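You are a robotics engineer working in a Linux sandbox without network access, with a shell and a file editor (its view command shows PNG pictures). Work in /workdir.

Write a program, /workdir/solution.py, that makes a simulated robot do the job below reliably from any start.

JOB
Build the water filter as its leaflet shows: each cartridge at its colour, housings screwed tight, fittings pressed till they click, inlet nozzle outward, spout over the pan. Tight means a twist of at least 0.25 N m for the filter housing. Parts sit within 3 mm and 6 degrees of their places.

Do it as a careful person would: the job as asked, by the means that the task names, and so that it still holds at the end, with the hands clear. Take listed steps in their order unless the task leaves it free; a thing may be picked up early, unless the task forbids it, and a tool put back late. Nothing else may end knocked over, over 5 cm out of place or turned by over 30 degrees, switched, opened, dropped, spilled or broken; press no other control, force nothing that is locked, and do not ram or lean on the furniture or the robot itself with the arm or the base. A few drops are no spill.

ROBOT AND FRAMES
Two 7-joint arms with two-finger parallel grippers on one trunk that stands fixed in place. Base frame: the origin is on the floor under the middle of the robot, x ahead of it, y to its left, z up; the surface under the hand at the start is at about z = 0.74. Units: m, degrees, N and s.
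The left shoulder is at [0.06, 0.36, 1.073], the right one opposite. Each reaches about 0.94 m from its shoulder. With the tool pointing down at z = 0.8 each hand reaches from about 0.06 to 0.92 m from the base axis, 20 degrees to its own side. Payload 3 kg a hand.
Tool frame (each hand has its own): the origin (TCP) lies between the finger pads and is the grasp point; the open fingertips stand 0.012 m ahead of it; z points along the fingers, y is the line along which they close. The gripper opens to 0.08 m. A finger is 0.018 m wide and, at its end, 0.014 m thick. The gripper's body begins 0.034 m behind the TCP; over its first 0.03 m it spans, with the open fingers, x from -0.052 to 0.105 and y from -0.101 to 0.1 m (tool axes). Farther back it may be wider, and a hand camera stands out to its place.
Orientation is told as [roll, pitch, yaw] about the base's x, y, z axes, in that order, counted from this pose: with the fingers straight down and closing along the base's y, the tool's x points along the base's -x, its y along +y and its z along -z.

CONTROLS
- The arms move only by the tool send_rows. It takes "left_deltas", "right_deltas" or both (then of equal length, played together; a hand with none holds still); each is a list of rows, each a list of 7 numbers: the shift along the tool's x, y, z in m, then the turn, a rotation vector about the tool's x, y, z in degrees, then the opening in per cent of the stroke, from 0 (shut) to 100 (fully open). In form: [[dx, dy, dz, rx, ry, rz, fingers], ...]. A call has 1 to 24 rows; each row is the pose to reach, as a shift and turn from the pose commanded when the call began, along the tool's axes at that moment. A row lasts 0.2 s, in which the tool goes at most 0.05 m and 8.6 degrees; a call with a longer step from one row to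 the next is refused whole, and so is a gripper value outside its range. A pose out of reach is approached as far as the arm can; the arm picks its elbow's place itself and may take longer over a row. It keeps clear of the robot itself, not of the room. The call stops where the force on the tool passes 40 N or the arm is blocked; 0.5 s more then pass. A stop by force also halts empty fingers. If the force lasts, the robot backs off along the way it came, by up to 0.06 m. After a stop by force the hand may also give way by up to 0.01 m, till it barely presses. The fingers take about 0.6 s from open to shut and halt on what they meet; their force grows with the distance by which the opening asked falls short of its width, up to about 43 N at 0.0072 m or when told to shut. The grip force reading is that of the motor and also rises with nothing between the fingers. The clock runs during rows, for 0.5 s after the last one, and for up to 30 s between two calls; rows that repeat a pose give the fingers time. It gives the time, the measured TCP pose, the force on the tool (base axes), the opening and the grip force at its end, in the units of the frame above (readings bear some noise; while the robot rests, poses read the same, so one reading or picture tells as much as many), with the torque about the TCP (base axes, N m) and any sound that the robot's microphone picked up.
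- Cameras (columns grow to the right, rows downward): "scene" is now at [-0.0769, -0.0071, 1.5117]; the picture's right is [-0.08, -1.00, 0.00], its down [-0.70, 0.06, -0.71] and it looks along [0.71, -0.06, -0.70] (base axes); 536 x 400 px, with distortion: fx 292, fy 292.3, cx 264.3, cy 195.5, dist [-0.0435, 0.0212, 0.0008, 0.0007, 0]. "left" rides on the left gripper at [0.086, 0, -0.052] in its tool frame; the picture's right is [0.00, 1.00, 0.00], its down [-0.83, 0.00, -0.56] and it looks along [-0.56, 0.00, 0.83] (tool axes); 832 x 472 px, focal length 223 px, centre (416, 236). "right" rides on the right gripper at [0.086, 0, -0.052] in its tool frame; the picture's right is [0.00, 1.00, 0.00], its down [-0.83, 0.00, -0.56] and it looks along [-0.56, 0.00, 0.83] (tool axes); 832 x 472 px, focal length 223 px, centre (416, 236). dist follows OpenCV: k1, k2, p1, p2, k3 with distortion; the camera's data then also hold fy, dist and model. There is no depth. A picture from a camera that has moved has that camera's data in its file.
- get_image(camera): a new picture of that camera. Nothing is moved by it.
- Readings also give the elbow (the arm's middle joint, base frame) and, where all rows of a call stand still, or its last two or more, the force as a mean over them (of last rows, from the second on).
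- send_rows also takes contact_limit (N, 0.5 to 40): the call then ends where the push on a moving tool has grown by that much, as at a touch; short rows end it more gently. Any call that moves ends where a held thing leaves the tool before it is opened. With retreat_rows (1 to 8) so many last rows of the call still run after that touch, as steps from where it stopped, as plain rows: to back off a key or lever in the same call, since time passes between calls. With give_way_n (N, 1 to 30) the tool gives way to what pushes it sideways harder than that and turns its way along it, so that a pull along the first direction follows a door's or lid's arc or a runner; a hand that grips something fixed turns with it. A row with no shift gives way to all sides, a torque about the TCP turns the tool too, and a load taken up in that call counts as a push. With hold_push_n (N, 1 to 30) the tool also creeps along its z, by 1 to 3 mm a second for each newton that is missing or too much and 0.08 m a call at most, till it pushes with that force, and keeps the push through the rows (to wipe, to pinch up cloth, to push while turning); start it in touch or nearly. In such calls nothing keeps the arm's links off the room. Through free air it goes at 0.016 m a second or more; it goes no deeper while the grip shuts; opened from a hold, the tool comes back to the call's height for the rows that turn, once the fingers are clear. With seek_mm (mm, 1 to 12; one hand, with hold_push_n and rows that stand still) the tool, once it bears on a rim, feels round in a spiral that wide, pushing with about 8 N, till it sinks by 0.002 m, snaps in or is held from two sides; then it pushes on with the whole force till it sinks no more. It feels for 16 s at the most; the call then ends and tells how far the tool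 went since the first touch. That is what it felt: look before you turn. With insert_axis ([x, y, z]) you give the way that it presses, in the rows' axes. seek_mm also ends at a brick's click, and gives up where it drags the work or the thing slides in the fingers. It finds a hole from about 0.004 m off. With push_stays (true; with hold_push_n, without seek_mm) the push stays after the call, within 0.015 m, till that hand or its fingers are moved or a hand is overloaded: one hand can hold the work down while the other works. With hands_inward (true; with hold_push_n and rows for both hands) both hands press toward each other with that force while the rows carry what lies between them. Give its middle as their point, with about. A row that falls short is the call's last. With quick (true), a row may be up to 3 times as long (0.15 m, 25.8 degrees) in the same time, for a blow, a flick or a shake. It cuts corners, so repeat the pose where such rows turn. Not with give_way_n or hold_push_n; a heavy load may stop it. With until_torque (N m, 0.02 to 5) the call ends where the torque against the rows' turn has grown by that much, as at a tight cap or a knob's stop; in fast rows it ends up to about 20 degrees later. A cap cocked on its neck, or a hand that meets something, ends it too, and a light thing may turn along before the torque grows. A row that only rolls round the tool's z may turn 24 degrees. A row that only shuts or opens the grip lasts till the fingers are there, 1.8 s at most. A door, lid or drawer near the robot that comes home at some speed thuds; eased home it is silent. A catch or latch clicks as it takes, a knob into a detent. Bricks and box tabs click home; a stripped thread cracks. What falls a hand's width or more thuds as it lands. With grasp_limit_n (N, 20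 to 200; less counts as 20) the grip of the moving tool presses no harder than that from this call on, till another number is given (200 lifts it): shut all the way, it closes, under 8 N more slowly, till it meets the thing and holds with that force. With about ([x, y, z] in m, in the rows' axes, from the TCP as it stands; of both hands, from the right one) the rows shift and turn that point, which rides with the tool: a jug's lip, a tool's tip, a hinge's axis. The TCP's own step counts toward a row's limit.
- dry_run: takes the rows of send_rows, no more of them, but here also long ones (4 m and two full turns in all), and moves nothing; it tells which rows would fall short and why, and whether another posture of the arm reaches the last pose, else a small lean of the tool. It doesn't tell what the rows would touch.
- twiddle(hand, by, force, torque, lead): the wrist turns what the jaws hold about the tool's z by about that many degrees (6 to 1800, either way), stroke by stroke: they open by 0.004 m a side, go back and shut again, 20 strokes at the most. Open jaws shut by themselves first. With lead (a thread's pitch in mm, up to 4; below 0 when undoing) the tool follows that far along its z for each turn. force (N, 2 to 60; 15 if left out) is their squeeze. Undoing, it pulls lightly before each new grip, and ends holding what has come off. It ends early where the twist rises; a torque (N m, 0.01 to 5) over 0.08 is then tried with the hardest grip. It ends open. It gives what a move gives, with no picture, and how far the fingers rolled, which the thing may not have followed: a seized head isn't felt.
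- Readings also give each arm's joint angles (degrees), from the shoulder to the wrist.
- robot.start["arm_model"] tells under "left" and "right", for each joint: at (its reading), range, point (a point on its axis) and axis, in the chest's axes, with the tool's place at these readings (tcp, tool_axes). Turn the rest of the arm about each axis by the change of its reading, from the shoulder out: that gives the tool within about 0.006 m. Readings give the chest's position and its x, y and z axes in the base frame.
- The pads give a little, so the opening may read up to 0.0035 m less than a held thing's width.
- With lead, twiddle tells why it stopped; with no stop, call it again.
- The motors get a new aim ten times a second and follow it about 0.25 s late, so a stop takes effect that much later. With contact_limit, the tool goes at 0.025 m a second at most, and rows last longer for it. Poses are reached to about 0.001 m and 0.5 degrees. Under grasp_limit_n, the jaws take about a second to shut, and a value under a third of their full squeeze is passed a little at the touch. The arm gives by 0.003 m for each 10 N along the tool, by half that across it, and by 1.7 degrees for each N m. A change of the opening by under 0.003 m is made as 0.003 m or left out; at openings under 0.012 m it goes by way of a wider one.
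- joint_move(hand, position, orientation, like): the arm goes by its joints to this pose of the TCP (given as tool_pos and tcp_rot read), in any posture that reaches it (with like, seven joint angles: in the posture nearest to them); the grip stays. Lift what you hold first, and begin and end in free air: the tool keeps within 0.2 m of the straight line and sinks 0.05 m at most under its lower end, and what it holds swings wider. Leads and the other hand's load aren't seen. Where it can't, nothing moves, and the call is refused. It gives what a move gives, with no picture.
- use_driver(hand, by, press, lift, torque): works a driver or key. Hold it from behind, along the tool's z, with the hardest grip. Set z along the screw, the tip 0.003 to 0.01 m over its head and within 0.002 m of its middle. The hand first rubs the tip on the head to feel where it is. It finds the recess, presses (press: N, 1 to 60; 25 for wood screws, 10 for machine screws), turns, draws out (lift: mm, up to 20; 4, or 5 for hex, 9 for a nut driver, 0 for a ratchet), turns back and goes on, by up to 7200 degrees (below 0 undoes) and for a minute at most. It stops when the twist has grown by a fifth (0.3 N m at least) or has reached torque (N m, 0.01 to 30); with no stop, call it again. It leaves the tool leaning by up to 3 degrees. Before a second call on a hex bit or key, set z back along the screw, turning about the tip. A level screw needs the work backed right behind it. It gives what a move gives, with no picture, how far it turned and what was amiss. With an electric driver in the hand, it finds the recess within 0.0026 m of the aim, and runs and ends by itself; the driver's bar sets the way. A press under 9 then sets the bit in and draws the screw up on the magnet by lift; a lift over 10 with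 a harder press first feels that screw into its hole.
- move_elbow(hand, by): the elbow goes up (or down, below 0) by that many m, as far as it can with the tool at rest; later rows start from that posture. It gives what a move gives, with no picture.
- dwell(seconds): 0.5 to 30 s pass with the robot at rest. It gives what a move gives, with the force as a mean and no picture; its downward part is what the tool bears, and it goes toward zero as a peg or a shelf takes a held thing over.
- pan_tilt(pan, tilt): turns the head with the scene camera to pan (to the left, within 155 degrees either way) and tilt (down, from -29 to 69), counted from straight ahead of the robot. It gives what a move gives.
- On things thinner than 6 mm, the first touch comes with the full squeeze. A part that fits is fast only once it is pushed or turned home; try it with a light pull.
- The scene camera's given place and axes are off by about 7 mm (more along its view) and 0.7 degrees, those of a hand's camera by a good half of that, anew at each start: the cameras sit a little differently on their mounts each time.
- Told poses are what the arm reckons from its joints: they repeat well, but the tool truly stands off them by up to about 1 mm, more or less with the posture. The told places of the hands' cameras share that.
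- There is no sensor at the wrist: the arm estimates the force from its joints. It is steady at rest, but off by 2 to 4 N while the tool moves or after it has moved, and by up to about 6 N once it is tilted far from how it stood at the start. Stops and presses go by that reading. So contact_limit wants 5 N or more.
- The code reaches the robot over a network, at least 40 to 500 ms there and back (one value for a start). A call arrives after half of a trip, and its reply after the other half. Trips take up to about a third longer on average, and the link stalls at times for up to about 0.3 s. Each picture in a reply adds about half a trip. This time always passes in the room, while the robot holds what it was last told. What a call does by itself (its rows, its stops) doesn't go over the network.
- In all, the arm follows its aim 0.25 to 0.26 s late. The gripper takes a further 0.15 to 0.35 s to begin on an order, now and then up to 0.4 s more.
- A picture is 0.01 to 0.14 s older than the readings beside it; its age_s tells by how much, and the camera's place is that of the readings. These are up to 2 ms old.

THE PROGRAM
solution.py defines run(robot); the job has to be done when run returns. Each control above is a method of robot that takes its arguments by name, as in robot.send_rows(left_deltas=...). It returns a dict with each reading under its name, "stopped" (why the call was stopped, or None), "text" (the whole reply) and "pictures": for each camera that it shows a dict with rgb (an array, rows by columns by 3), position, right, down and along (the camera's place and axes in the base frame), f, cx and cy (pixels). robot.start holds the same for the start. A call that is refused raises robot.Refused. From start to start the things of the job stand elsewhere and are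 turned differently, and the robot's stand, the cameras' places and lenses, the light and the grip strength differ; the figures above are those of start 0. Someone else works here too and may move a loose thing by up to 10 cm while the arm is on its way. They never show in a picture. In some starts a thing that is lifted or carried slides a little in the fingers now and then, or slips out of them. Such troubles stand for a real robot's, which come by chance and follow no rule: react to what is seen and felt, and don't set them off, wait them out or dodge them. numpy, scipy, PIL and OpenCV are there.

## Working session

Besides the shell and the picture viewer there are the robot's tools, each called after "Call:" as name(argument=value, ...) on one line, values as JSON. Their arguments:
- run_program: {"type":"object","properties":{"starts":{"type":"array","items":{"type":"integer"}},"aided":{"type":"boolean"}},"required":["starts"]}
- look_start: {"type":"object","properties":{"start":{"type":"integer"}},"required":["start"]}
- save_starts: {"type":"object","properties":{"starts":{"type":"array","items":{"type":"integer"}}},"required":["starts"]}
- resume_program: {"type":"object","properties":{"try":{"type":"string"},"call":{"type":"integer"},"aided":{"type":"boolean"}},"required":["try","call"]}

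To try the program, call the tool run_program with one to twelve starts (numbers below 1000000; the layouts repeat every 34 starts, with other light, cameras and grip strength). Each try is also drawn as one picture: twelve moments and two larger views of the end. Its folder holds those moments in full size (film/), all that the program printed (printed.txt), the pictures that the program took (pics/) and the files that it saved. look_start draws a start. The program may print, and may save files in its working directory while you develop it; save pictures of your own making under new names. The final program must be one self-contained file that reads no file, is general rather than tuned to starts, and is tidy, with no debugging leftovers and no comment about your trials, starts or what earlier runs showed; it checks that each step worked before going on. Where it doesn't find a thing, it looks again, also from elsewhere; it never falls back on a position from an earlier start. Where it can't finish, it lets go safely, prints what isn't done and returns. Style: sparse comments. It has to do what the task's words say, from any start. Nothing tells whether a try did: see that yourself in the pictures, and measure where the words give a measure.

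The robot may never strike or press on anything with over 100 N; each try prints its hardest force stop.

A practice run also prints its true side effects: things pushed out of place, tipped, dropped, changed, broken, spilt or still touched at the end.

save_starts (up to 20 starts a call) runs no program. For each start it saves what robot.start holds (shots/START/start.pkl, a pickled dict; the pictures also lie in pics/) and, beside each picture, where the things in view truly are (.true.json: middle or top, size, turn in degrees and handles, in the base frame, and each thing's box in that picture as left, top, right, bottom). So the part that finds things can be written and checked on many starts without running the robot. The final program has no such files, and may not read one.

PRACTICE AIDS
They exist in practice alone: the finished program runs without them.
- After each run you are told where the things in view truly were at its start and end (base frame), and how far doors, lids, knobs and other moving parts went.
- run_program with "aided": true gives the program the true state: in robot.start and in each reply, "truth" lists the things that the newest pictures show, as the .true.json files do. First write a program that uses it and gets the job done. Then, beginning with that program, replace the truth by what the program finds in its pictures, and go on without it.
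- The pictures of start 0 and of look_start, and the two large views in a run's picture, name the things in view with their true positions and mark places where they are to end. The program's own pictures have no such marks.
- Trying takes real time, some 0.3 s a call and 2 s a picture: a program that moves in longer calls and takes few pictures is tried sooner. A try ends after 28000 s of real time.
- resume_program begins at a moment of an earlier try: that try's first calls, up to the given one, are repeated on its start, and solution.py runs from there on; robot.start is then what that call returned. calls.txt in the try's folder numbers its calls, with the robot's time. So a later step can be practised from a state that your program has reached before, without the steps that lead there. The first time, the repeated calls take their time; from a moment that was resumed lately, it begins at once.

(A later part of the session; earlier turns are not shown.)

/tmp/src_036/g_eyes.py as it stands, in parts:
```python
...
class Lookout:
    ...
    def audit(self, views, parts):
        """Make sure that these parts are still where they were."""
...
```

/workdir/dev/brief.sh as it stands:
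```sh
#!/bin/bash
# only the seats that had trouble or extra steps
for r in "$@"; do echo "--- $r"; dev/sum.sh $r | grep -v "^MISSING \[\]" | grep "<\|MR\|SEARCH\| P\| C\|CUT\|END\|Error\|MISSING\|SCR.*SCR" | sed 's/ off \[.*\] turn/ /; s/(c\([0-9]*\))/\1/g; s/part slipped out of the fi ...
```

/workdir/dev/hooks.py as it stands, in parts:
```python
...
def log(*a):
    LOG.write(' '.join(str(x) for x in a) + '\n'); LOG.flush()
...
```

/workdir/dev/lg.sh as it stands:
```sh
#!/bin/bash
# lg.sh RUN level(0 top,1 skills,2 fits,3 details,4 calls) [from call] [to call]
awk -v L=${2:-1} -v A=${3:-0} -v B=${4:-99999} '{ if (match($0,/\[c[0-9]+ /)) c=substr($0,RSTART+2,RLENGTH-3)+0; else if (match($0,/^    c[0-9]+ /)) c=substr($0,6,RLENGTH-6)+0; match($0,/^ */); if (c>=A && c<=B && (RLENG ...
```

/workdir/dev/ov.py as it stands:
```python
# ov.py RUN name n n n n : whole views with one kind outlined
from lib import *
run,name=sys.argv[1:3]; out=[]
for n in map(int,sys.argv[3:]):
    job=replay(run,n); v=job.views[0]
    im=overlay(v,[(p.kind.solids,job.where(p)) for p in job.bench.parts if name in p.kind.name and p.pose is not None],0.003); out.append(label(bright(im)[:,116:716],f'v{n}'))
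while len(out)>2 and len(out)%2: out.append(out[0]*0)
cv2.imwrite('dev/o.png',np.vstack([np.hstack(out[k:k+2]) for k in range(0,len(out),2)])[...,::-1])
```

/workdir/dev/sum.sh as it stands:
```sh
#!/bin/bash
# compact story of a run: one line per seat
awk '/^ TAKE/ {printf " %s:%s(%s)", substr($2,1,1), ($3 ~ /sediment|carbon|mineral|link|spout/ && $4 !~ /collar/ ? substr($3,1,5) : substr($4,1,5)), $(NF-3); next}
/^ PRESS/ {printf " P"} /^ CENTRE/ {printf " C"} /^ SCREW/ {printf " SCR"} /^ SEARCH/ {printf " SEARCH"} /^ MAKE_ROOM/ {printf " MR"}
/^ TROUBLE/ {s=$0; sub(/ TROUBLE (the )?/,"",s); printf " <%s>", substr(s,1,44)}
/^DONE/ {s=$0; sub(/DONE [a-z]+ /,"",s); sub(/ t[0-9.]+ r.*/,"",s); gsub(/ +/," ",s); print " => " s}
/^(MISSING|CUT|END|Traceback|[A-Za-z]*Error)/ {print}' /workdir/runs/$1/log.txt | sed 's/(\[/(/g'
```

Call:
run_program(starts=[137,139,140,142,144,146,148,152,153,154])

```text
start 137: the program ran to its end; ended at 2348 s after 1119 calls; force stops 0; side effects: none; picture: runs/036_start137/film.png
truly, at the start (base frame, m): sealing ring middle [0.583, 0.335, 0.76], turned -90.0 degrees; sediment cartridge middle [0.668, 0.32, 0.796], turned -172.0 degrees; sealing ring middle [0.583, 0.245, 0.76], turned -90.0 degrees; carbon cartridge middle [0.668, 0.224, 0.796], turned -90.0 degrees; sealing ring middle [0.678, -0.37, 0.76], turned -90.0 degrees; mineral cartridge middle [0.727, 0.38, 0.796], turned 10.0 degrees; inlet sieve middle [0.803, -0.33, 0.762], turned -160.0 degrees; drip pan middle [0.593, -0.25, 0.758], turned -90.0 degrees; drip grid middle [0.431, -0.213, 0.752], turned -154.0 degrees; spout collar middle [0.763, -0.335, 0.762], turned -90.0 degrees; filter housing middle [0.811, 0.35, 0.774], turned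 -103.0 degrees; filter housing middle [0.807, 0.269, 0.776], turned 0.0 degrees; filter housing middle [0.852, 0.126, 0.767], turned 0.0 degrees; link tube middle [0.826, -0.121, 0.751], turned -111.0 degrees; link tube middle [0.804, 0.025, 0.756], turned -94.0 degrees; inlet elbow middle [0.699, -0.279, 0.76], turned -115.0 degrees
truly, at the end (base frame, m): sediment cartridge middle [0.668, 0.119, 0.838], turned 163.0 degrees; carbon cartridge middle [0.668, 0.035, 0.838], turned -94.0 degrees; sealing ring middle [0.668, -0.05, 0.781], turned -56.0 degrees; mineral cartridge middle [0.668, -0.051, 0.838], turned -34.0 degrees; drip pan middle [0.589, -0.14, 0.788], turned -90.0 degrees; drip grid middle [0.59, -0.14, 0.795], turned -90.0 degrees; spout collar middle [0.673, -0.14, 0.783], turned -60.0 degrees; filter housing middle [0.669, 0.035, 0.843], turned 53.0 degrees; filter housing middle [0.669, 0.12, 0.843], turned -136.0 degrees; filter housing middle [0.669, -0.05, 0.843], turned 38.0 degrees; link tube middle [0.579, 0.087, 0.798], turned -91.0 degrees; link tube middle [0.579, 0.021, 0.798], turned 90.0 degrees; inlet elbow middle [0.579, 0.154, 0.799], turned -90.0 degrees; flush stopper middle [0.579, -0.029, 0.795], turned -138.0 degrees; tap knob middle [0.578, -0.071, 0.811], turned -168.0 degrees; filter spout middle [0.633, -0.141, 0.86], turned -89.0 degrees

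start 139: the program ran to its end; ended at 1918 s after 1100 calls; force stops 0; side effects: none; picture: runs/036_start139/film.png
truly, at the start (base frame, m): sealing ring middle [0.583, 0.335, 0.76], turned -90.0 degrees; sediment cartridge middle [0.678, 0.279, 0.796], turned 88.0 degrees; sealing ring middle [0.583, 0.245, 0.76], turned -90.0 degrees; carbon cartridge middle [0.668, 0.224, 0.796], turned -90.0 degrees; sealing ring middle [0.678, -0.37, 0.76], turned -90.0 degrees; mineral cartridge middle [0.668, 0.36, 0.796], turned -90.0 degrees; inlet sieve middle [0.735, -0.272, 0.762], turned -149.0 degrees; drip pan middle [0.437, -0.148, 0.749], turned 105.0 degrees; drip grid middle [0.531, -0.348, 0.757], turned 180.0 degrees; spout collar middle [0.763, -0.335, 0.762], turned -90.0 degrees; filter housing middle [0.734, 0.38, 0.775], turned 90.0 degrees; filter housing middle [0.759, 0.255, 0.776], turned 0.0 degrees; filter housing middle [0.765, 0.184, 0.809], turned -90.0 degrees; link tube middle [0.833, 0.034, 0.747], turned -103.0 degrees; link tube middle [0.747, 0.003, 0.756], turned 103.0 degrees; inlet elbow middle [0.819, -0.393, 0.754], turned -7.0 degrees
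truly, at the end (base frame, m): sealing ring middle [0.668, 0.12, 0.781], turned -113.0 degrees; sediment cartridge middle [0.669, 0.121, 0.838], turned 81.0 degrees; carbon cartridge middle [0.669, 0.035, 0.838], turned -125.0 degrees; mineral cartridge middle [0.668, -0.05, 0.838], turned -114.0 degrees; drip pan middle [0.59, -0.139, 0.788], turned 90.0 degrees; drip grid middle [0.591, -0.14, 0.795], turned -90.0 degrees; spout collar middle [0.673, -0.14, 0.783], turned -59.0 degrees; filter housing middle [0.669, -0.05, 0.843], turned 32.0 degrees; filter housing middle [0.669, 0.035, 0.843], turned 36.0 degrees; filter housing middle [0.669, 0.12, 0.843], turned 65.0 degrees; link tube middle [0.579, 0.021, 0.798], turned 90.0 degrees; link tube middle [0.579, 0.087, 0.798], turned 89.0 degrees; inlet elbow middle [0.579, 0.154, 0.799], turned -91.0 degrees; flush stopper middle [0.579, -0.029, 0.795], turned -177.0 degrees; tap knob middle [0.579, -0.071, 0.811], turned -165.0 degrees; filter spout middle [0.633, -0.139, 0.86], turned -91.0 degrees

start 140: the program ran to its end; ended at 2216 s after 1194 calls; force stops 0; side effects: none; picture: runs/036_start140/film.png
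truly, at the start (base frame, m): sealing ring middle [0.583, 0.385, 0.76], turned -90.0 degrees; sediment cartridge middle [0.661, 0.332, 0.796], turned 87.0 degrees; sealing ring middle [0.583, 0.295, 0.76], turned -90.0 degrees; carbon cartridge middle [0.668, 0.274, 0.796], turned -90.0 degrees; sealing ring middle [0.678, -0.32, 0.76], turned -90.0 degrees; mineral cartridge middle [0.668, 0.41, 0.796], turned -90.0 degrees; inlet sieve middle [0.725, -0.354, 0.762], turned 33.0 degrees; drip pan middle [0.614, -0.233, 0.758], turned 25.0 degrees; drip grid middle [0.423, -0.133, 0.752], turned -95.0 degrees; spout collar middle [0.763, -0.285, 0.762], turned -90.0 degrees; filter housing middle [0.777, 0.444, 0.775], turned 90.0 degrees; filter housing middle [0.756, 0.351, 0.776], turned -1.0 degrees; filter housing middle [0.841, 0.215, 0.768], turned -10.0 degrees; link tube middle [0.761, -0.1, 0.756], turned 171.0 degrees; link tube middle [0.751, 0.062, 0.756], turned -117.0 degrees; inlet elbow middle [0.789, -0.226, 0.76], turned -161.0 degrees
truly, at the end (base frame, m): sealing ring middle [0.669, 0.17, 0.781], turned -109.0 degrees; sediment cartridge middle [0.669, 0.17, 0.838], turned 72.0 degrees; sealing ring middle [0.669, 0.084, 0.781], turned -127.0 degrees; carbon cartridge middle [0.669, 0.085, 0.838], turned -111.0 degrees; sealing ring middle [0.669, 0.0, 0.781], turned -59.0 degrees; mineral cartridge middle [0.669, 0.0, 0.838], turned -142.0 degrees; drip pan middle [0.59, -0.089, 0.788], turned 90.0 degrees; drip grid middle [0.591, -0.088, 0.795], turned -90.0 degrees; spout collar middle [0.674, -0.089, 0.783], turned -119.0 degrees; filter housing middle [0.669, 0.17, 0.843], turned -107.0 degrees; filter housing middle [0.669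, 0.085, 0.843], turned 50.0 degrees; filter housing middle [0.669, 0.0, 0.843], turned 145.0 degrees; link tube middle [0.579, 0.137, 0.798], turned 90.0 degrees; link tube middle [0.579, 0.071, 0.798], turned 90.0 degrees; inlet elbow middle [0.579, 0.204, 0.799], turned -89.0 degrees; flush stopper middle [0.579, 0.021, 0.795], turned -108.0 degrees

start 142: the program ran to its end; ended at 2190 s after 1274 calls; force stops 1, the hardest at 40 N; side effects: none; picture: runs/036_start142/film.png
truly, at the start (base frame, m): sealing ring middle [0.633, 0.235, 0.76], turned -90.0 degrees; sediment cartridge middle [0.735, 0.179, 0.796], turned -161.0 degrees; sealing ring middle [0.633, 0.145, 0.76], turned -90.0 degrees; carbon cartridge middle [0.718, 0.124, 0.796], turned -90.0 degrees; sealing ring middle [0.728, -0.47, 0.76], turned -90.0 degrees; mineral cartridge middle [0.722, 0.287, 0.796], turned -111.0 degrees; inlet sieve middle [0.871, -0.479, 0.753], turned 176.0 degrees; drip pan middle [0.557, -0.337, 0.754], turned 113.0 degrees; drip grid middle [0.62, -0.506, 0.761], turned 15.0 degrees; spout collar middle [0.813, -0.435, 0.762], turned -90.0 degrees; filter housing middle [0.796, 0.261, 0.776], turned -142.0 degrees; filter housing middle [0.798, 0.163, 0.776], turned 31.0 degrees; filter housing middle [0.885, 0.045, 0.771], turned -12.0 degrees; link tube middle [0.865, -0.149, 0.752], turned 132.0 degrees; link tube middle [0.874, -0.208, 0.752], turned -171.0 degrees; inlet elbow middle [0.728, -0.346, 0.769], turned -90.0 degrees
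truly, at the end (base frame, m): sediment cartridge middle [0.718, 0.021, 0.838], turned -164.0 degrees; sealing ring middle [0.718, 0.021, 0.781], turned -60.0 degrees; carbon cartridge middle [0.718, -0.065, 0.838], turned -67.0 degrees; sealing ring middle [0.719, -0.065, 0.781], turned -88.0 degrees; mineral cartridge middle [0.718, -0.15, 0.838], turned 99.0 degrees; drip pan middle [0.638, -0.24, 0.788], turned 90.0 degrees; drip grid middle [0.639, -0.24, 0.795], turned 90.0 degrees; spout collar middle [0.723, -0.24, 0.783], turned 149.0 degrees; filter housing middle [0.718, -0.15, 0.843], turned 16.0 degrees; filter housing middle [0.718, -0.065, 0.843], turned -2.0 degrees; filter housing middle [0.718, 0.02, 0.843], turned 71.0 degrees; link tube middle [0.628, -0.079, 0.798], turned -90.0 degrees; link tube middle [0.628, -0.013, 0.798], turned 90.0 degrees; inlet elbow middle [0.628, 0.054, 0.799], turned -91.0 degrees; flush stopper middle [0.628, -0.129, 0.795], turned -72.0 degrees; tap knob middle [0.628, -0.171, 0.811], turned 78.0 degrees

start 144: the program ran to its end; ended at 2160 s after 1078 calls; force stops 0; side effects: none; picture: runs/036_start144/film.png
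truly, at the start (base frame, m): sealing ring middle [0.583, 0.285, 0.76], turned -90.0 degrees; sediment cartridge middle [0.652, 0.242, 0.796], turned -165.0 degrees; sealing ring middle [0.583, 0.195, 0.76], turned -90.0 degrees; carbon cartridge middle [0.668, 0.174, 0.796], turned -90.0 degrees; sealing ring middle [0.678, -0.42, 0.76], turned -90.0 degrees; mineral cartridge middle [0.659, 0.329, 0.796], turned 134.0 degrees; inlet sieve middle [0.628, -0.454, 0.762], turned -22.0 degrees; drip pan middle [0.519, -0.331, 0.755], turned -127.0 degrees; drip grid middle [0.537, -0.416, 0.757], turned -6.0 degrees; spout collar middle [0.763, -0.385, 0.762], turned -90.0 degrees; filter housing middle [0.788, 0.31, 0.775], turned 0.0 degrees; filter housing middle [0.765, 0.222, 0.809], turned -90.0 degrees; filter housing middle [0.765, 0.134, 0.809], turned -90.0 degrees; link tube middle [0.838, -0.241, 0.747], turned 79.0 degrees; link tube middle [0.741, 0.042, 0.756], turned 54.0 degrees; inlet elbow middle [0.652, -0.332, 0.76], turned -1.0 degrees
truly, at the end (base frame, m): sealing ring middle [0.67, 0.07, 0.781], turned -117.0 degrees; sediment cartridge middle [0.67, 0.071, 0.838], turned -179.0 degrees; sealing ring middle [0.669, -0.014, 0.781], turned -91.0 degrees; carbon cartridge middle [0.669, -0.015, 0.838], turned -131.0 degrees; mineral cartridge middle [0.668, -0.1, 0.838], turned 75.0 degrees; drip pan middle [0.59, -0.189, 0.788], turned -90.0 degrees; drip grid middle [0.59, -0.189, 0.795], turned 90.0 degrees; spout collar middle [0.673, -0.189, 0.783], turned 91.0 degrees; filter housing middle [0.669, -0.1, 0.843], turned -10.0 degrees; filter housing middle [0.67, 0.07, 0.843], turned 51.0 degrees; filter housing middle [0.67, -0.015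, 0.843], turned 59.0 degrees; link tube middle [0.58, 0.038, 0.798], turned 89.0 degrees; link tube middle [0.58, -0.028, 0.798], turned 90.0 degrees; inlet elbow middle [0.58, 0.105, 0.799], turned -90.0 degrees; flush stopper middle [0.579, -0.078, 0.795], turned -107.0 degrees; tap knob middle [0.579, -0.12, 0.811], turned 168.0 degrees

start 146: the program ran to its end; ended at 1951 s after 1021 calls; force stops 0; side effects: none; picture: runs/036_start146/film.png
truly, at the start (base frame, m): sealing ring middle [0.583, 0.285, 0.76], turned -90.0 degrees; sediment cartridge middle [0.704, 0.234, 0.796], turned -72.0 degrees; sealing ring middle [0.583, 0.195, 0.76], turned -90.0 degrees; carbon cartridge middle [0.668, 0.174, 0.796], turned -90.0 degrees; sealing ring middle [0.678, -0.42, 0.76], turned -90.0 degrees; mineral cartridge middle [0.676, 0.34, 0.796], turned -68.0 degrees; inlet sieve middle [0.817, -0.464, 0.753], turned -92.0 degrees; drip pan middle [0.433, -0.211, 0.749], turned 172.0 degrees; drip grid middle [0.618, -0.34, 0.761], turned 118.0 degrees; spout collar middle [0.763, -0.385, 0.762], turned -90.0 degrees; filter housing middle [0.767, 0.345, 0.775], turned 0.0 degrees; filter housing middle [0.822, 0.234, 0.773], turned 0.0 degrees; filter housing middle [0.765, 0.134, 0.809], turned -90.0 degrees; link tube middle [0.837, -0.003, 0.747], turned -133.0 degrees; link tube middle [0.772, 0.054, 0.764], turned -166.0 degrees; inlet elbow middle [0.678, -0.296, 0.769], turned -90.0 degrees
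truly, at the end (base frame, m): sealing ring middle [0.669, 0.07, 0.781], turned -149.0 degrees; sediment cartridge middle [0.668, 0.07, 0.838], turned -90.0 degrees; sealing ring middle [0.668, -0.015, 0.781], turned -88.0 degrees; carbon cartridge middle [0.668, -0.015, 0.838], turned -95.0 degrees; mineral cartridge middle [0.667, -0.1, 0.838], turned -122.0 degrees; drip pan middle [0.588, -0.19, 0.788], turned 90.0 degrees; drip grid middle [0.588, -0.189, 0.795], turned 90.0 degrees; spout collar middle [0.672, -0.19, 0.783], turned 93.0 degrees; filter housing middle [0.668, -0.015, 0.843], turned 25.0 degrees; filter housing middle [0.668, -0.1, 0.843], turned 34.0 degrees; filter housing middle [0.669, 0.07, 0.843], turned 91.0 degrees; link tube middle [0.578, -0.029, 0.798], turned 90.0 degrees; link tube middle [0.579, 0.037, 0.798], turned 90.0 degrees; inlet elbow middle [0.579, 0.104, 0.799], turned -91.0 degrees; flush stopper middle [0.578, -0.079, 0.795], turned -115.0 degrees; tap knob middle [0.578, -0.121, 0.811], turned 33.0 degrees

start 148: the program ran to its end; ended at 2386 s after 1168 calls; force stops 0; side effects: none; picture: runs/036_start148/film.png
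truly, at the start (base frame, m): sealing ring middle [0.583, 0.335, 0.76], turned -90.0 degrees; sediment cartridge middle [0.665, 0.277, 0.796], turned -70.0 degrees; sealing ring middle [0.583, 0.245, 0.76], turned -90.0 degrees; carbon cartridge middle [0.668, 0.224, 0.796], turned -90.0 degrees; sealing ring middle [0.678, -0.37, 0.76], turned -90.0 degrees; mineral cartridge middle [0.668, 0.36, 0.796], turned -90.0 degrees; inlet sieve middle [0.788, -0.258, 0.762], turned 24.0 degrees; drip pan middle [0.401, -0.225, 0.749], turned -176.0 degrees; drip grid middle [0.451, -0.382, 0.752], turned -114.0 degrees; spout collar middle [0.763, -0.335, 0.762], turned -90.0 degrees; filter housing middle [0.792, 0.383, 0.775], turned 0.0 degrees; filter housing middle [0.78, 0.272, 0.775], turned 0.0 degrees; filter housing middle [0.774, 0.181, 0.776], turned 48.0 degrees; link tube middle [0.794, 0.079, 0.756], turned 77.0 degrees; link tube middle [0.838, -0.198, 0.747], turned 99.0 degrees; inlet elbow middle [0.637, -0.252, 0.76], turned 114.0 degrees
truly, at the end (base frame, m): sealing ring middle [0.669, 0.121, 0.781], turned -117.0 degrees; sediment cartridge middle [0.668, 0.12, 0.838], turned -80.0 degrees; carbon cartridge middle [0.668, 0.035, 0.838], turned -114.0 degrees; mineral cartridge middle [0.668, -0.05, 0.838], turned -126.0 degrees; drip pan middle [0.589, -0.139, 0.788], turned 90.0 degrees; drip grid middle [0.59, -0.139, 0.795], turned -90.0 degrees; spout collar middle [0.673, -0.14, 0.783], turned -178.0 degrees; filter housing middle [0.668, 0.035, 0.843], turned -57.0 degrees; filter housing middle [0.668, -0.05, 0.843], turned 41.0 degrees; filter housing middle [0.668, 0.12, 0.843], turned -113.0 degrees; link tube middle [0.578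, 0.087, 0.798], turned 90.0 degrees; link tube middle [0.578, 0.021, 0.798], turned -90.0 degrees; inlet elbow middle [0.578, 0.154, 0.799], turned -90.0 degrees; flush stopper middle [0.578, -0.029, 0.795], turned -115.0 degrees; tap knob middle [0.578, -0.071, 0.811], turned -112.0 degrees; filter spout middle [0.633, -0.141, 0.86], turned -89.0 degrees

start 152: the program ran to its end; ended at 2296 s after 1258 calls; force stops 0; side effects: none; picture: runs/036_start152/film.png
truly, at the start (base frame, m): sealing ring middle [0.583, 0.285, 0.76], turned -90.0 degrees; sediment cartridge middle [0.668, 0.242, 0.796], turned -90.0 degrees; sealing ring middle [0.583, 0.195, 0.76], turned -90.0 degrees; carbon cartridge middle [0.697, 0.164, 0.796], turned 1.0 degrees; sealing ring middle [0.678, -0.42, 0.76], turned -90.0 degrees; mineral cartridge middle [0.652, 0.297, 0.796], turned -87.0 degrees; inlet sieve middle [0.802, -0.372, 0.762], turned 149.0 degrees; drip pan middle [0.457, -0.216, 0.749], turned -109.0 degrees; drip grid middle [0.563, -0.355, 0.761], turned -77.0 degrees; spout collar middle [0.763, -0.385, 0.762], turned -90.0 degrees; filter housing middle [0.746, 0.334, 0.776], turned 7.0 degrees; filter housing middle [0.765, 0.222, 0.809], turned -90.0 degrees; filter housing middle [0.765, 0.134, 0.809], turned -90.0 degrees; link tube middle [0.805, 0.016, 0.753], turned 29.0 degrees; link tube middle [0.836, 0.08, 0.747], turned -83.0 degrees; inlet elbow middle [0.669, -0.34, 0.76], turned -133.0 degrees
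truly, at the end (base frame, m): sealing ring middle [0.668, -0.015, 0.781], turned -92.0 degrees; sediment cartridge middle [0.669, 0.069, 0.838], turned -106.0 degrees; sealing ring middle [0.667, -0.1, 0.781], turned -87.0 degrees; carbon cartridge middle [0.668, -0.016, 0.838], turned -7.0 degrees; sealing ring middle [0.669, 0.07, 0.781], turned -57.0 degrees; mineral cartridge middle [0.667, -0.101, 0.838], turned -141.0 degrees; drip pan middle [0.587, -0.189, 0.788], turned -91.0 degrees; drip grid middle [0.588, -0.19, 0.795], turned -91.0 degrees; spout collar middle [0.671, -0.19, 0.783], turned -31.0 degrees; filter housing middle [0.667, -0.1, 0.843], turned 8.0 degrees; filter housing middle [0.669, 0.07, 0.843], turned 76.0 degrees; filter housing middle [0.668, -0.015, 0.843], turned 55.0 degrees; link tube middle [0.579, 0.037, 0.798], turned -91.0 degrees; link tube middle [0.578, -0.029, 0.798], turned 89.0 degrees; inlet elbow middle [0.58, 0.104, 0.799], turned -91.0 degrees; flush stopper middle [0.578, -0.079, 0.795], turned -167.0 degrees

start 153: the program ran to its end; ended at 1922 s after 1086 calls; force stops 0; side effects: none; picture: runs/036_start153/film.png
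truly, at the start (base frame, m): sealing ring middle [0.583, 0.485, 0.76], turned -90.0 degrees; sediment cartridge middle [0.7, 0.425, 0.796], turned 115.0 degrees; sealing ring middle [0.583, 0.395, 0.76], turned -90.0 degrees; carbon cartridge middle [0.668, 0.374, 0.796], turned -90.0 degrees; sealing ring middle [0.678, -0.22, 0.76], turned -90.0 degrees; mineral cartridge middle [0.736, 0.544, 0.796], turned 172.0 degrees; inlet sieve middle [0.697, -0.153, 0.762], turned -29.0 degrees; drip pan middle [0.417, -0.087, 0.749], turned -113.0 degrees; drip grid middle [0.531, -0.241, 0.757], turned -45.0 degrees; spout collar middle [0.763, -0.185, 0.762], turned -90.0 degrees; filter housing middle [0.846, 0.518, 0.768], turned 0.0 degrees; filter housing middle [0.765, 0.422, 0.809], turned -90.0 degrees; filter housing middle [0.851, 0.332, 0.767], turned 0.0 degrees; link tube middle [0.841, 0.219, 0.747], turned -106.0 degrees; link tube middle [0.767, 0.132, 0.756], turned 178.0 degrees; inlet elbow middle [0.632, -0.084, 0.76], turned -8.0 degrees
truly, at the end (base frame, m): sealing ring middle [0.668, 0.27, 0.781], turned -117.0 degrees; sediment cartridge middle [0.667, 0.27, 0.838], turned 99.0 degrees; sealing ring middle [0.668, 0.185, 0.781], turned -90.0 degrees; carbon cartridge middle [0.668, 0.185, 0.838], turned -101.0 degrees; sealing ring middle [0.668, 0.1, 0.781], turned -25.0 degrees; mineral cartridge middle [0.668, 0.1, 0.838], turned 134.0 degrees; drip pan middle [0.589, 0.01, 0.788], turned -90.0 degrees; drip grid middle [0.59, 0.011, 0.795], turned -90.0 degrees; spout collar middle [0.673, 0.01, 0.783], turned -149.0 degrees; filter housing middle [0.668, 0.1, 0.843], turned -81.0 degrees; filter housing middle [0.668, 0.27, 0.843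], turned 69.0 degrees; filter housing middle [0.668, 0.185, 0.843], turned 139.0 degrees; link tube middle [0.578, 0.171, 0.798], turned 90.0 degrees; link tube middle [0.578, 0.237, 0.798], turned 90.0 degrees; inlet elbow middle [0.577, 0.303, 0.799], turned -89.0 degrees; flush stopper middle [0.578, 0.121, 0.795], turned -172.0 degrees

start 154: the program ran to its end; ended at 2129 s after 1161 calls; force stops 1, the hardest at 40 N; side effects: none; picture: runs/036_start154/film.png
truly, at the start (base frame, m): sealing ring middle [0.583, 0.435, 0.76], turned -90.0 degrees; sediment cartridge middle [0.709, 0.381, 0.796], turned -118.0 degrees; sealing ring middle [0.583, 0.345, 0.76], turned -90.0 degrees; carbon cartridge middle [0.668, 0.324, 0.796], turned -90.0 degrees; sealing ring middle [0.678, -0.27, 0.76], turned -90.0 degrees; mineral cartridge middle [0.733, 0.483, 0.796], turned 49.0 degrees; inlet sieve middle [0.736, -0.295, 0.762], turned -66.0 degrees; drip pan middle [0.593, -0.15, 0.758], turned -90.0 degrees; drip grid middle [0.542, -0.272, 0.761], turned 58.0 degrees; spout collar middle [0.763, -0.235, 0.762], turned -90.0 degrees; filter housing middle [0.813, 0.473, 0.775], turned 43.0 degrees; filter housing middle [0.782, 0.371, 0.776], turned -35.0 degrees; filter housing middle [0.765, 0.284, 0.809], turned -90.0 degrees; link tube middle [0.833, 0.278, 0.747], turned -93.0 degrees; link tube middle [0.82, 0.141, 0.753], turned 108.0 degrees; inlet elbow middle [0.672, -0.209, 0.76], turned 132.0 degrees
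truly, at the end (base frame, m): sediment cartridge middle [0.669, 0.221, 0.838], turned -127.0 degrees; sealing ring middle [0.67, 0.22, 0.781], turned -86.0 degrees; carbon cartridge middle [0.669, 0.135, 0.838], turned -104.0 degrees; mineral cartridge middle [0.668, 0.05, 0.838], turned 5.0 degrees; drip pan middle [0.588, -0.039, 0.788], turned -90.0 degrees; drip grid middle [0.589, -0.039, 0.795], turned 90.0 degrees; spout collar middle [0.673, -0.039, 0.783], turned -180.0 degrees; filter housing middle [0.668, 0.05, 0.843], turned 95.0 degrees; filter housing middle [0.669, 0.135, 0.843], turned -18.0 degrees; filter housing middle [0.669, 0.22, 0.843], turned 66.0 degrees; link tube middle [0.578, 0.122, 0.798], turned 90.0 degrees; link tube middle [0.579, 0.188, 0.798], turned 89.0 degrees; inlet elbow middle [0.579, 0.255, 0.799], turned -90.0 degrees; flush stopper middle [0.578, 0.072, 0.795], turned -120.0 degrees; tap knob middle [0.578, 0.03, 0.811], turned 128.0 degrees; filter spout middle [0.632, -0.041, 0.86], turned -89.0 degrees
```

```bash
cd /workdir; cat > dev/audit.sh <<'E'
#!/bin/bash
# audit.sh NNN : story, net clicks, last bearings, prints, force stops of a batch
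cd /workdir
for d in runs/$1_*; do W=${W:-600} dev/brief.sh ${d#runs/}
 echo "   clicks: snap $(grep -o 'heard: [a-z ,]*' $d/log.txt | grep -o snap | wc -l) pop $(grep -o 'heard: [a-z ,]*' $d/log.txt | grep -o pop | wc -l) thud $(grep -c 'heard:.*thud' $d/log.txt); spout $(grep 'BEARING.*spout' $d/log.txt | tail -1 | awk '{print $4,$5,$6,$7}'); rolls $(grep -o 'rolled: [-0-9]*' $d/log.txt | cut -d' ' -f2 | tr '\n' ' ') $(cat $d/printed.txt)"
 grep 'passed its limit' $d/log.txt | cut -c1-120
done
E
chmod +x dev/audit.sh; dev/audit.sh 036
```

```text
--- 036_start137
 d:link40 P => tube  0.0 [c82
 MR f:spout251 f:valve286 d:valve317 => valve  0.0 [c352
 f:colla428 <spout collar holds against a pull> d:colla449 => collar  0.9 [c482
 d:knob482 <tap knob lies otherwise than it seemed> d:knob504 => knob  0.0 [c533
 d:spout1035 <place is out of reach> d:spout1068 =>  0.7 [c1113
END [c1115 t2348.2 r2889 u422]
   clicks: snap 8 pop 1 thud 0; spout 0.7 (44.9 -135.1 860.5); rolls 898 918 892  
--- 036_start139
 MR f:spout211 f:stopp244 <slip> SEARCH f:stopp293 d:stopp326 => stopper  0.0 [c359
 f:elbow423 <slip> SEARCH s:elbow472 d:elbow508 => elbow  0.7 [c546
END [c1100 t1918.0 r2609 u396]
   clicks: snap 7 pop 0 thud 1; spout -1.5 (45.1 -135.2 860.2); rolls 919 920 920  
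--- 036_start140
 d:link39 <stopped row 2> => tube  0.0 [c74
 f:valve275 <fingers have missed the tap valve> f:valve309 d:valve341 <tap valve isn't where it was> SEARCH d:valve387 <slip> SEARCH d:valve429 P => valve  0.0 [c481
 d:grid789 <slip> SEARCH d:grid830 => grid  0.3 [c863
END [c1194 t2215.9 r2850 u407]
   clicks: snap 7 pop 0 thud 0; spout 0.8 (45.2 -135.2 860.6); rolls 919 894 910  
--- 036_start142
 f:link101 s:link136 <slip> SEARCH f:link181 s:link216 d:link250 => tube  0.0 [c281
 d:spout1011 <slip> SEARCH s:spout1057 d:spout1144 <spout has met something above its seat> SEARCH d:spout1225 =>  0.6 [c1272
END [c1274 t2189.6 r2911 u429]
   clicks: snap 7 pop 0 thud 0; spout 0.6 (45.1 -135.1 860.1); rolls 890 894 862  
    c343 539.2 r send_ {'contact_limit': 5} p=(-163.2 -0.5 754.1) F=[-0.0, 0.0, -0.0] gap=14.8 ! ['stopped in row 18 (ri
--- 036_start144
 f:link40 d:link72 <stopped row 2> => tube  0.0 [c105
 f:link105 <fingers have missed the link tube> f:link139 s:link171 d:link205 => tube  0.0 [c236
END [c1078 t2159.8 r2834 u405]
   clicks: snap 7 pop 0 thud 0; spout 1.3 (45.3 -135.1 860.4); rolls 894 911 910  
--- 036_start146
 d:sieve173 <slip> SEARCH f:sieve219 d:sieve252 => sieve  0.7 [c290
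 f:valve359 d:valve393 P => valve  0.0 [c445
END [c1021 t1951.4 r2624 u373]
   clicks: snap 7 pop 0 thud 1; spout -0.4 (44.8 -135.4 860.4); rolls 894 902 903  
--- 036_start148
 MR f:spout107 f:link141 s:link172 d:link207 => tube  0.0 [c236
 MR s:housi308 f:stopp342 d:stopp375 => stopper  0.0 [c408
 f:valve408 d:valve441 <tap valve isn't where it was> SEARCH d:valve488 => valve  0.0 [c521
END [c1168 t2385.3 r2940 u430]
   clicks: snap 7 pop 0 thud 0; spout -0.4 (45.0 -135.2 860.1); rolls 908 882 895  
--- 036_start152
 f:link40 <fingers have missed the link tube> f:link79 <fingers have missed the link tube> f:link110 <fingers have missed the link tube> f:link146 <slip> SEARCH d:link201 => tube  0.0 [c233
 MR s:housi233 s:link266 d:link303 => tube  0.0 [c329
 s:valve461 <slip> SEARCH d:valve511 P => valve  0.0 [c559
 d:colla667 <place is out of reach> d:colla699 => collar  1.7 [c734
 d:housi1149 SCR SCR => housing  0.8 [c1213
END [c1258 t2295.8 r3035 u439]
   clicks: snap 7 pop 0 thud 0; spout 0.5 (45.0 -135.4 860.3); rolls 910 919 952 19  
--- 036_start153
 f:link74 <fingers have missed the link tube> f:link107 s:link138 d:link171 => tube  0.0 [c199
 MR f:spout234 f:stopp266 d:stopp296 => stopper  0.0 [c328
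 d:housi955 <stopped row 7> d:housi984 SCR => housing  0.6 [c1037
END [c1086 t1922.1 r2583 u380]
   clicks: snap 7 pop 0 thud 0; spout 0.8 (45.2 -135.0 860.2); rolls 919 915 894  
--- 036_start154
 MR s:housi108 s:link141 d:link175 => tube  0.0 [c203
 MR f:spout261 f:stopp297 <flush stopper lies otherwise than it seemed> f:stopp322 d:stopp353 => stopper  0.0 [c416
 f:colla555 <spout collar holds against a pull> f:colla576 d:colla609 => collar  1.0 [c643
END [c1160 t2128.8 r2818 u441]
   clicks: snap 7 pop 0 thud 0; spout 0.3 (44.7 -135.1 860.4); rolls 894 918 902  
    c414 677.3 l send_ {'contact_limit': 27} p=(-53.7 -28.7 805.8) F=[2.0, 2.0, 2.0] gap=15.0 ! ['heard: snap', 'stopped
```

```bash
cd /workdir; grep -B3 -A1 "heard: pop" runs/036_start137/log.txt | cut -c1-170; echo; W=150 dev/lg.sh 036_start137 2 1035 1068 | grep -v '^  plan' ; echo; W=150 dev/lg.sh 036_start142 2 1011 1230 | grep -v '^  plan'; echo;  W=150 dev/lg.sh 036_start152 2 667 700| grep -v '^  plan'; echo;  W=170 dev/lg.sh 036_start153 2 955 985| grep -v '^  plan'
```

```text
   lower 12 N -> 2.7 clicks 0 xy [0.  0.5]
    c69 154.4 r send_ {'contact_limit': 20} p=(-43.8 92.2 814.6) F=[-0.0, -1.0, -1.0] gap=49.6 ! ['heard: snap', 'stopped in row 15 (right hand): touch']
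   lower 20 N -> 1.2 clicks 1 xy [0.  0.3]
    c70 156.1 r send_  p=(-45.1 91.8 815.6) F=[-1.0, -2.0, -0.0] gap=75.6 ! ['heard: pop']
    c71 157.6 r send_  p=(-45.6 90.7 861.8) F=[-0.0, 0.0, -0.0] gap=75.6 

== filter housing (40.0 -45.0 844.0) [c1035 t2197.6 r2754 u406]
DONE filter housing off [-0.8  0.4  0.7] turn 1.1 [c1035 t2197.6 r2754 u406]
== spout (45.0 -135.0 860.7) [c1035 t2197.6 r2754 u406]
 TAKE direct spout 3.9 r w9+16 lean 32 tcp (0.0 -8.0 -19.6) [c1035 t2197.6 r2755 u407]
  LOCATE v[169, 170] spout (-229.7 -361.8 748.8) -> (-230.7 -360.9 748.8) tilt 92 turn 0.5 q 0.63 e 0.53 f 0.73 s 1.9 lead 0.89
  INHAND v171 (-20.9 0.0 -2.2) d [-0.7 -0.1 -0.4] r [ 0.1  0.  -0.2] #0 q 0.63 e 0.53 f 0.71 s 0.5 lead 1.00
 INSERT spout [c1051 t2225.0 r2776 u409]
 TROUBLE the place is out of reach
 RECOVER spout [c1054 t2232.9 r2784 u410]
 SET_DOWN  [c1054 t2232.9 r2784 u410]
  carried to (-230.0 -360.0 749.1) tilt 92 lean 32 [c1057 t2243.7 r2794 u411]
  LOCATE v[172, 173] spout (-230.3 -359.9 749.8) -> (-230.1 -359.8 748.8) tilt 92 turn 0.8 q 0.64 e 0.54 f 0.79 s 1.9 lead 1.00
== spout (45.0 -135.0 860.7) [c1068 t2264.1 r2810 u413]
 TAKE direct spout 3.9 r w9+16 lean 32 tcp (0.0 -8.0 -19.6) [c1068 t2264.1 r2813 u414]

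== filter housing (40.0 -45.0 844.0) [c1011 t1814.0 r2514 u373]
DONE filter housing off [-0.4  0.1  0.7] turn 0.6 [c1011 t1814.0 r2514 u373]
== spout (45.0 -135.0 860.7) [c1011 t1814.0 r2514 u373]
 TAKE direct spout 1.1 r w9+16 lean 1 tcp (0.4 0.0 47.4) [c1011 t1814.0 r2515 u374]
  LOCATE v[166, 167] spout (152.2 -186.0 829.9) -> (151.8 -185.9 829.9) tilt 3 turn 1.8 q 0.64 e 0.54 f 0.58 s 1.5 lead 0.65
    c1028 1840.8 r send_ {'contact_limit': 9} p=(149.6 -186.7 900.6) F=[0.0, 0.0, 0.0] gap=0.0 ! ['stopped in row 5 (right hand): the held thing left 
 TROUBLE the part slipped out of the fingers
 RECOVER spout [c1028 t1840.8 r2537 u376]
== spout (45.0 -135.0 860.7) [c1029 t1841.8 r2538 u376]
 SEARCH spout [c1029 t1841.8 r2538 u376]
  FOUND spout (162.7 -237.5 757.8) tilt 92 az -132 least 0.58 last q 0.63 e 0.53 f 0.76 s 4.0 lead 0.85
 STUDY spout [c1040 t1855.8 r2561 u381]
  LOCATE v[171, 172, 173, 174] spout (162.7 -237.5 757.8) -> (164.0 -237.5 757.8) tilt 92 turn 0.4 q 0.60 e 0.50 f 0.77 s 5.1 lead 0.94
 TAKE stand spout 7.7 r w9+16 lean 17 tcp (0.0 8.0 -0.7) [c1057 t1881.3 r2592 u387]
  LOCATE v[175, 176, 172, 173, 174] spout (164.0 -237.5 757.8) -> (164.4 -237.2 757.8) tilt 92 turn 0.2 q 0.60 e 0.50 f 0.79 s 7.1 lead 1.00
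  INHAND v177 (2.5 0.0 8.2) d [-0.4 -0.3  0.1] r [ 0.4  1.1 -0.3] #0 q 0.66 e 0.56 f 0.41 s 2.6 lead 1.00
 INSERT spout [c1074 t1908.0 r2614 u391]
  carried to (154.7 -184.8 829.5) tilt 0 lean 74 [c1078 t1916.2 r2622 u391]
  INHAND v178 (2.1 -0.3 8.3) d [-0.3 -0.1  0.5] r [-0.1 -0.5 -0.3] #0 q 0.54 e 0.52 f 0.09 s 2.7 lead 1.00
  INHAND v179 (1.8 -0.5 8.8) d [-0.3  0.1  0.1] r [-0.3 -0.3 -0. ] #0 q 0.55 e 0.52 f 0.12 s 2.8 lead 1.00
  LOCATE v[180, 181] spout (153.1 -188.7 827.9) -> (157.0 -186.1 829.9) tilt 2 turn 2.4 q 0.53 e 0.48 f 0.20 s 2.1 lead 0.71
== spout (45.0 -135.0 860.7) [c1144 t1997.6 r2700 u395]
 TAKE direct spout 1.4 r w9+16 lean 1 tcp (0.4 0.0 47.4) [c1144 t1997.6 r2701 u397]
  LOCATE v[182, 183] spout (157.0 -186.1 829.9) -> (156.4 -185.8 830.0) tilt 2 turn 1.4 q 0.62 e 0.59 f 0.13 s 1.7 lead 0.62
  INHAND v184 (1.6 0.0 47.7) d [-0.1 -0.1 -0.1] r [ 0.1  0.1 -0. ] #0 q 0.48 e 0.49 f -0.05 s 0.8 lead 1.00
 INSERT spout [c1160 t2018.4 r2720 u399]
  carried to (45.0 -135.0 860.7) tilt 0 lean 3 [c1165 t2028.6 r2731 u400]
  INHAND v185 (1.5 -0.1 47.7) d [ 0.1 -0.   0.2] r [-0.   0.1  0. ] #0 q 0.49 e 0.39 f 0.51 s 0.8 lead 1.00
 TROUBLE the spout has met something above its seat
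 RECOVER spout [c1172 t2038.2 r2753 u401]
 INSERT spout [c1172 t2038.2 r2753 u401]
  carried to (154.7 -184.8 829.5) tilt 0 lean 3 [c1175 t2042.4 r2759 u402]
  INHAND v186 (1.6 -0.1 47.9) d [-0.2  0.2 -0.2] r [-0.  0.  0.] #0 q 0.54 e 0.44 f 0.46 s 0.8 lead 1.00
 SET_DOWN  [c1180 t2047.7 r2765 u403]
  carried to (-160.0 -300.0 818.8) tilt 0 lean 3 [c1182 t2052.5 r2770 u403]
  LOCATE v[187, 188] spout (-159.8 -300.6 829.1) -> LOST q 0.26 e 0.25 f 0.05 s 1.3 lead 0.49
 STUDY spout [c1191 t2062.4 r2781 u405]
  LOCATE v[188, 189, 190, 191] spout (-159.8 -300.6 829.1) -> LOST q 0.00 e 0.22 f -0.25 s 2.9 lead 1.00
 trouble in set_down the spout isn't where it was
== spout (45.0 -135.0 860.7) [c1201 t2076.0 r2793 u408]
 SEARCH spout [c1201 t2076.0 r2793 u408]
  FOUND spout (-100.1 -277.1 752.8) tilt 88 az 37 least 0.58 last q 0.61 e 0.51 f 0.67 s 3.4 lead 0.85
 STUDY spout [c1211 t2088.9 r2810 u413]
  LOCATE v[195, 196, 197, 198] spout (-100.1 -277.1 752.8) -> (-100.9 -275.8 754.0) tilt 86 turn 3.1 q 0.56 e 0.46 f 0.68 s 4.6 lead 0.90
 TAKE direct spout 2.6 r w9+16 lean 33 tcp (0.0 -6.0 -14.9) [c1225 t2109.0 r2830 u419]

DONE inlet elbow off [-0.1 -0.2 -0.1] turn 0.7 [c667 t1103.2 r1576 u240]
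== spout collar (45.0 -135.0 784.0) [c667 t1103.2 r1576 u240]
 TAKE direct spout collar 6.0 r w33+16 lean 45 tcp (-0.8 -1.8 11.7) [c667 t1103.2 r1598 u258]
  LOCATE v[106, 107] spout collar (135.1 -330.3 762.5) -> (135.0 -329.8 762.5) tilt 0 turn 0.0 q 0.86 e 0.76 f 0.82 s 2.3 lead 0.90
  INHAND v108 (-7.3 0.0 9.0) d [ 2.9  0.  -2.4] r [ 0.3 -0.7 -1.1] #17 q 0.79 e 0.69 f 0.80 s 1.3 lead 1.00
 INSERT spout collar [c686 t1147.4 r1626 u259]
 TROUBLE the place is out of reach
 RECOVER spout collar [c686 t1147.4 r1626 u260]
 SET_DOWN  [c686 t1147.4 r1626 u260]
  carried to (-160.0 -300.0 744.8) tilt 0 lean 46 [c689 t1152.3 r1632 u260]
  LOCATE v[109, 110] spout collar (-159.1 -299.1 748.6) -> (-159.7 -299.5 744.5) tilt 0 turn 0.2 q 0.80 e 0.70 f 0.47 s 2.5 lead 1.00
== spout collar (45.0 -135.0 784.0) [c699 t1167.9 r1646 u261]
 TAKE direct spout collar 4.5 r w33+16 lean 0 tcp (0.0 0.0 9.0) [c699 t1167.9 r1653 u263]

== filter housing (40.0 40.0 844.0) [c955 t1661.5 r2285 u357]
DONE filter housing off [-0.5  0.1  0.2] turn 0.4 [c955 t1661.5 r2285 u357]
== filter housing (40.0 -45.0 844.0) [c955 t1661.5 r2285 u357]
 TAKE direct filter housing 7.2 l w51+6 lean 30 tcp (2.3 -5.6 16.3) [c955 t1661.5 r2286 u358]
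  LOCATE v[158, 159] filter housing (218.2 372.8 767.7) -> (218.6 373.1 767.7) tilt 90 turn 0.2 q 0.62 e 0.52 f 0.81 s 2.2 lead 0.77
 STUDY filter housing [c969 t1683.5 r2302 u359]
  LOCATE v[160, 161, 162, 163] filter housing (218.6 373.1 767.7) -> (222.3 373.1 767.7) tilt 90 turn 0.2 q 0.60 e 0.50 f 0.58 s 4.4 lead 0.52
 TROUBLE the arm was stopped on its way: stopped in row 7 (left hand): the force on the tool changed by as much as was asked; the commanded pose now lies on the row's lin
 RECOVER filter housing [c983 t1700.8 r2319 u361]
== filter housing (40.0 -45.0 844.0) [c984 t1703.5 r2320 u361]
 TAKE direct filter housing 6.7 l w51+6 lean 37 tcp (3.0 -7.4 25.9) [c984 t1703.5 r2325 u363]
```

```bash
cd /workdir; W=150 dev/lg.sh 036_start142 4 1163 1181 | grep -v 'dwell\|^  plan' | sed 's/stopped in row//; s/(right hand)//'; dev/py dev/ov.py 036_start142 spout 184 185 186 182
```

```text
    c1163 2025.5 r joint  p=(89.5 -150.2 941.5) F=[-0.0, -2.0, 0.0] gap=8.6 dq=1 
    c1164 2027.8 r joint  p=(45.7 -135.6 940.2) F=[-0.0, -2.0, -1.0] gap=8.6 dq=2 
    c1165 2028.6 r send_  p=(45.8 -135.3 933.7) F=[1.0, -1.0, -2.0] gap=8.6 
  carried to (45.0 -135.0 860.7) tilt 0 lean 3 [c1165 t2028.6 r2731 u400]
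    c1166 2029.3 r send_ {'contact_limit': 6} p=(46.1 -135.3 933.6) F=[-0.0, -1.0, 2.0] gap=8.6 
  INHAND v185 (1.5 -0.1 47.7) d [ 0.1 -0.   0.2] r [-0.   0.1  0. ] #0 q 0.49 e 0.39 f 0.51 s 0.8 lead 1.00
   register [-0.5 -0.1] -0.5 n 674 e 0.53
    c1169 2032.5 r send_  p=(46.5 -135.1 933.5) F=[-0.0, -1.0, 8.0] gap=8.6 
    c1170 2034.0 r send_ {'contact_limit': 6} p=(45.9 -135.1 933.4) F=[0.0, 0.0, -1.0] gap=8.6 ! [' 5 : touch']
   lower 6 N -> 24.8 clicks 5 xy [ 0.2 -0.1]
    c1171 2035.8 r send_ {'contact_limit': 12} p=(45.8 -134.9 933.6) F=[-0.0, -2.0, -2.0] gap=8.6 ! [' 6 : touch']
   lower 12 N -> 25.0 clicks 5 xy [0.1 0.1]
    c1172 2038.2 r send_ {'contact_limit': 20} p=(45.3 -135.3 933.5) F=[-1.0, -2.0, 1.0] gap=8.6 ! [' 9 : touch']
   lower 20 N -> 24.9 clicks 5 xy [-0.4 -0.3]
 TROUBLE the spout has met something above its seat
 RECOVER spout [c1172 t2038.2 r2753 u401]
 INSERT spout [c1172 t2038.2 r2753 u401]
    c1173 2039.6 r send_  p=(44.4 -134.8 938.7) F=[-0.0, -0.0, -3.0] gap=8.6 
    c1174 2041.5 r joint  p=(155.3 -185.5 940.3) F=[-0.0, 0.0, 1.0] gap=8.6 dq=0 
    c1175 2042.4 r send_  p=(155.1 -185.9 904.4) F=[-0.0, -2.0, 0.0] gap=8.6 
  carried to (154.7 -184.8 829.5) tilt 0 lean 3 [c1175 t2042.4 r2759 u402]
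    c1176 2043.2 r send_ {'contact_limit': 6} p=(155.4 -185.6 903.7) F=[-1.0, -1.0, 2.0] gap=8.6 
  INHAND v186 (1.6 -0.1 47.9) d [-0.2  0.2 -0.2] r [-0.  0.  0.] #0 q 0.54 e 0.44 f 0.46 s 0.8 lead 1.00
   register [0.1 0.1] 0.2 n 493 e 0.69
    c1179 2046.0 r send_  p=(155.8 -185.8 903.7) F=[-2.0, -1.0, 6.0] gap=8.6 
    c1180 2047.7 r send_ {'contact_limit': 5} p=(156.4 -185.3 903.5) F=[-0.0, -2.0, 0.0] gap=8.6 ! [' 6 : touch']
   lower 5 N -> 26.3 clicks 5 xy [1.  0.1]
 SET_DOWN  [c1180 t2047.7 r2765 u403]
    c1181 2050.3 r joint  p=(43.3 -250.8 903.4) F=[0.0, -1.0, -1.0] gap=8.6 dq=1 
```

View /workdir/dev/o.png

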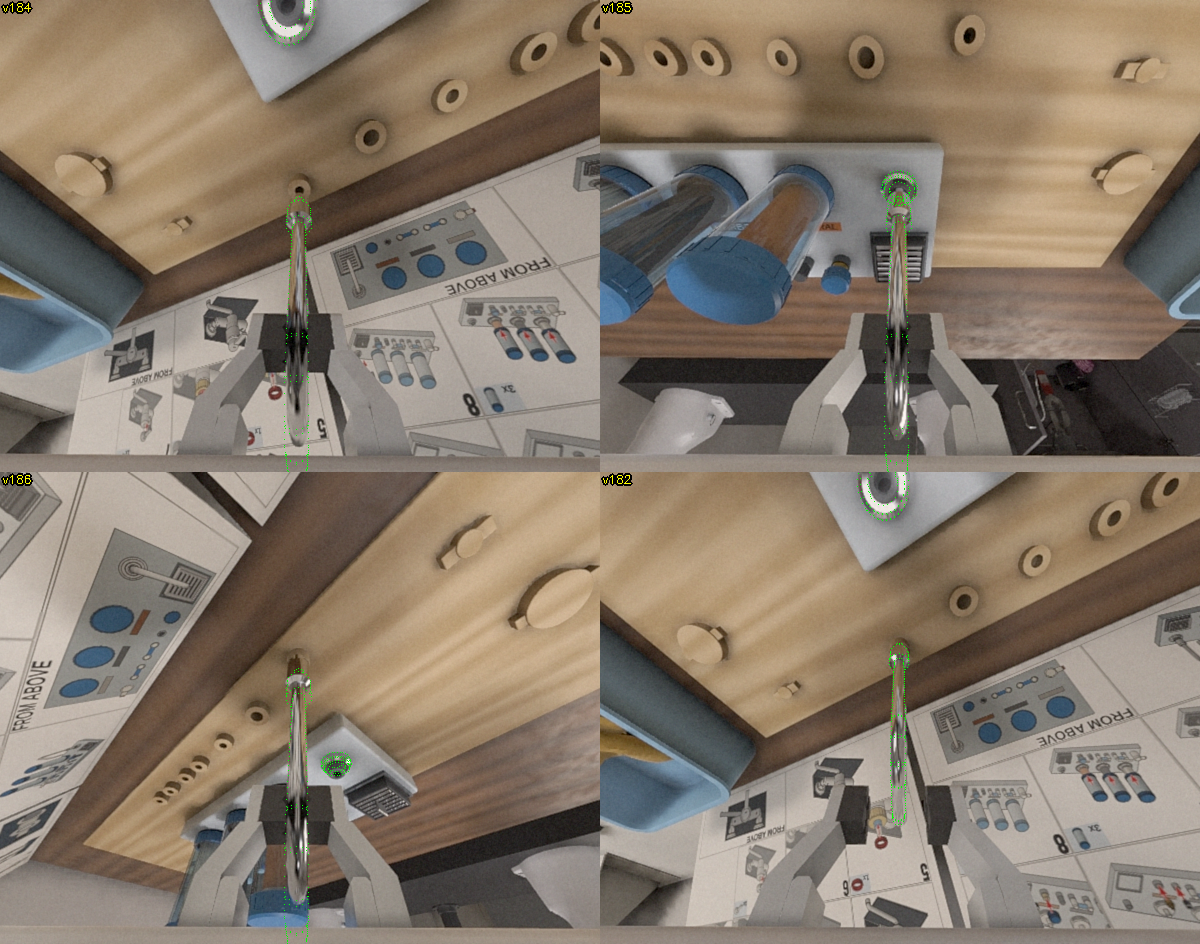

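```bash
cd /workdir; grep -h "^ TROUBLE" runs/03[236]_*/log.txt | cut -c10-75 | sed 's/: stopped in row.*//' | sort | uniq -c | sort -rn; grep -c "met something above" runs/03[0-6]_*/log.txt | grep -v ':0'; grep -h -B3 "met something above" runs/03[0-6]_*/log.txt | grep "lower\|TROU" | cut -c1-90
```

```text
     19 the part slipped out of the fingers
     13 the flush stopper can't be got at
      9 the fingers have missed the link tube
      8 the arm was stopped on its way
      3 the place is out of reach
      3 the flush stopper lies otherwise than it seemed
      2 there is no room for the fingers
      2 the tap valve isn't where it was
      2 the spout collar holds against a pull
      2 the inlet sieve lies otherwise than it seemed
      2 the fingers have missed the tap valve
      2 the fingers have missed the flush stopper
      2 the fingers have met something
      2 the filter housing holds against a pull
      1 the tap knob lies otherwise than it seemed
      1 the spout has met something above its seat
      1 the spout collar lies otherwise than it seemed
      1 the spout collar isn't where it was
      1 the flush stopper isn't where it was
      1 the filter housing lies otherwise than it seemed
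      1 the drip pan isn't where it was
      1 the drip grid lies otherwise than it seemed
runs/036_start142/log.txt:1
   lower 12 N -> 25.0 clicks 5 xy [0.1 0.1]
   lower 20 N -> 24.9 clicks 5 xy [-0.4 -0.3]
 TROUBLE the spout has met something above its seat
```

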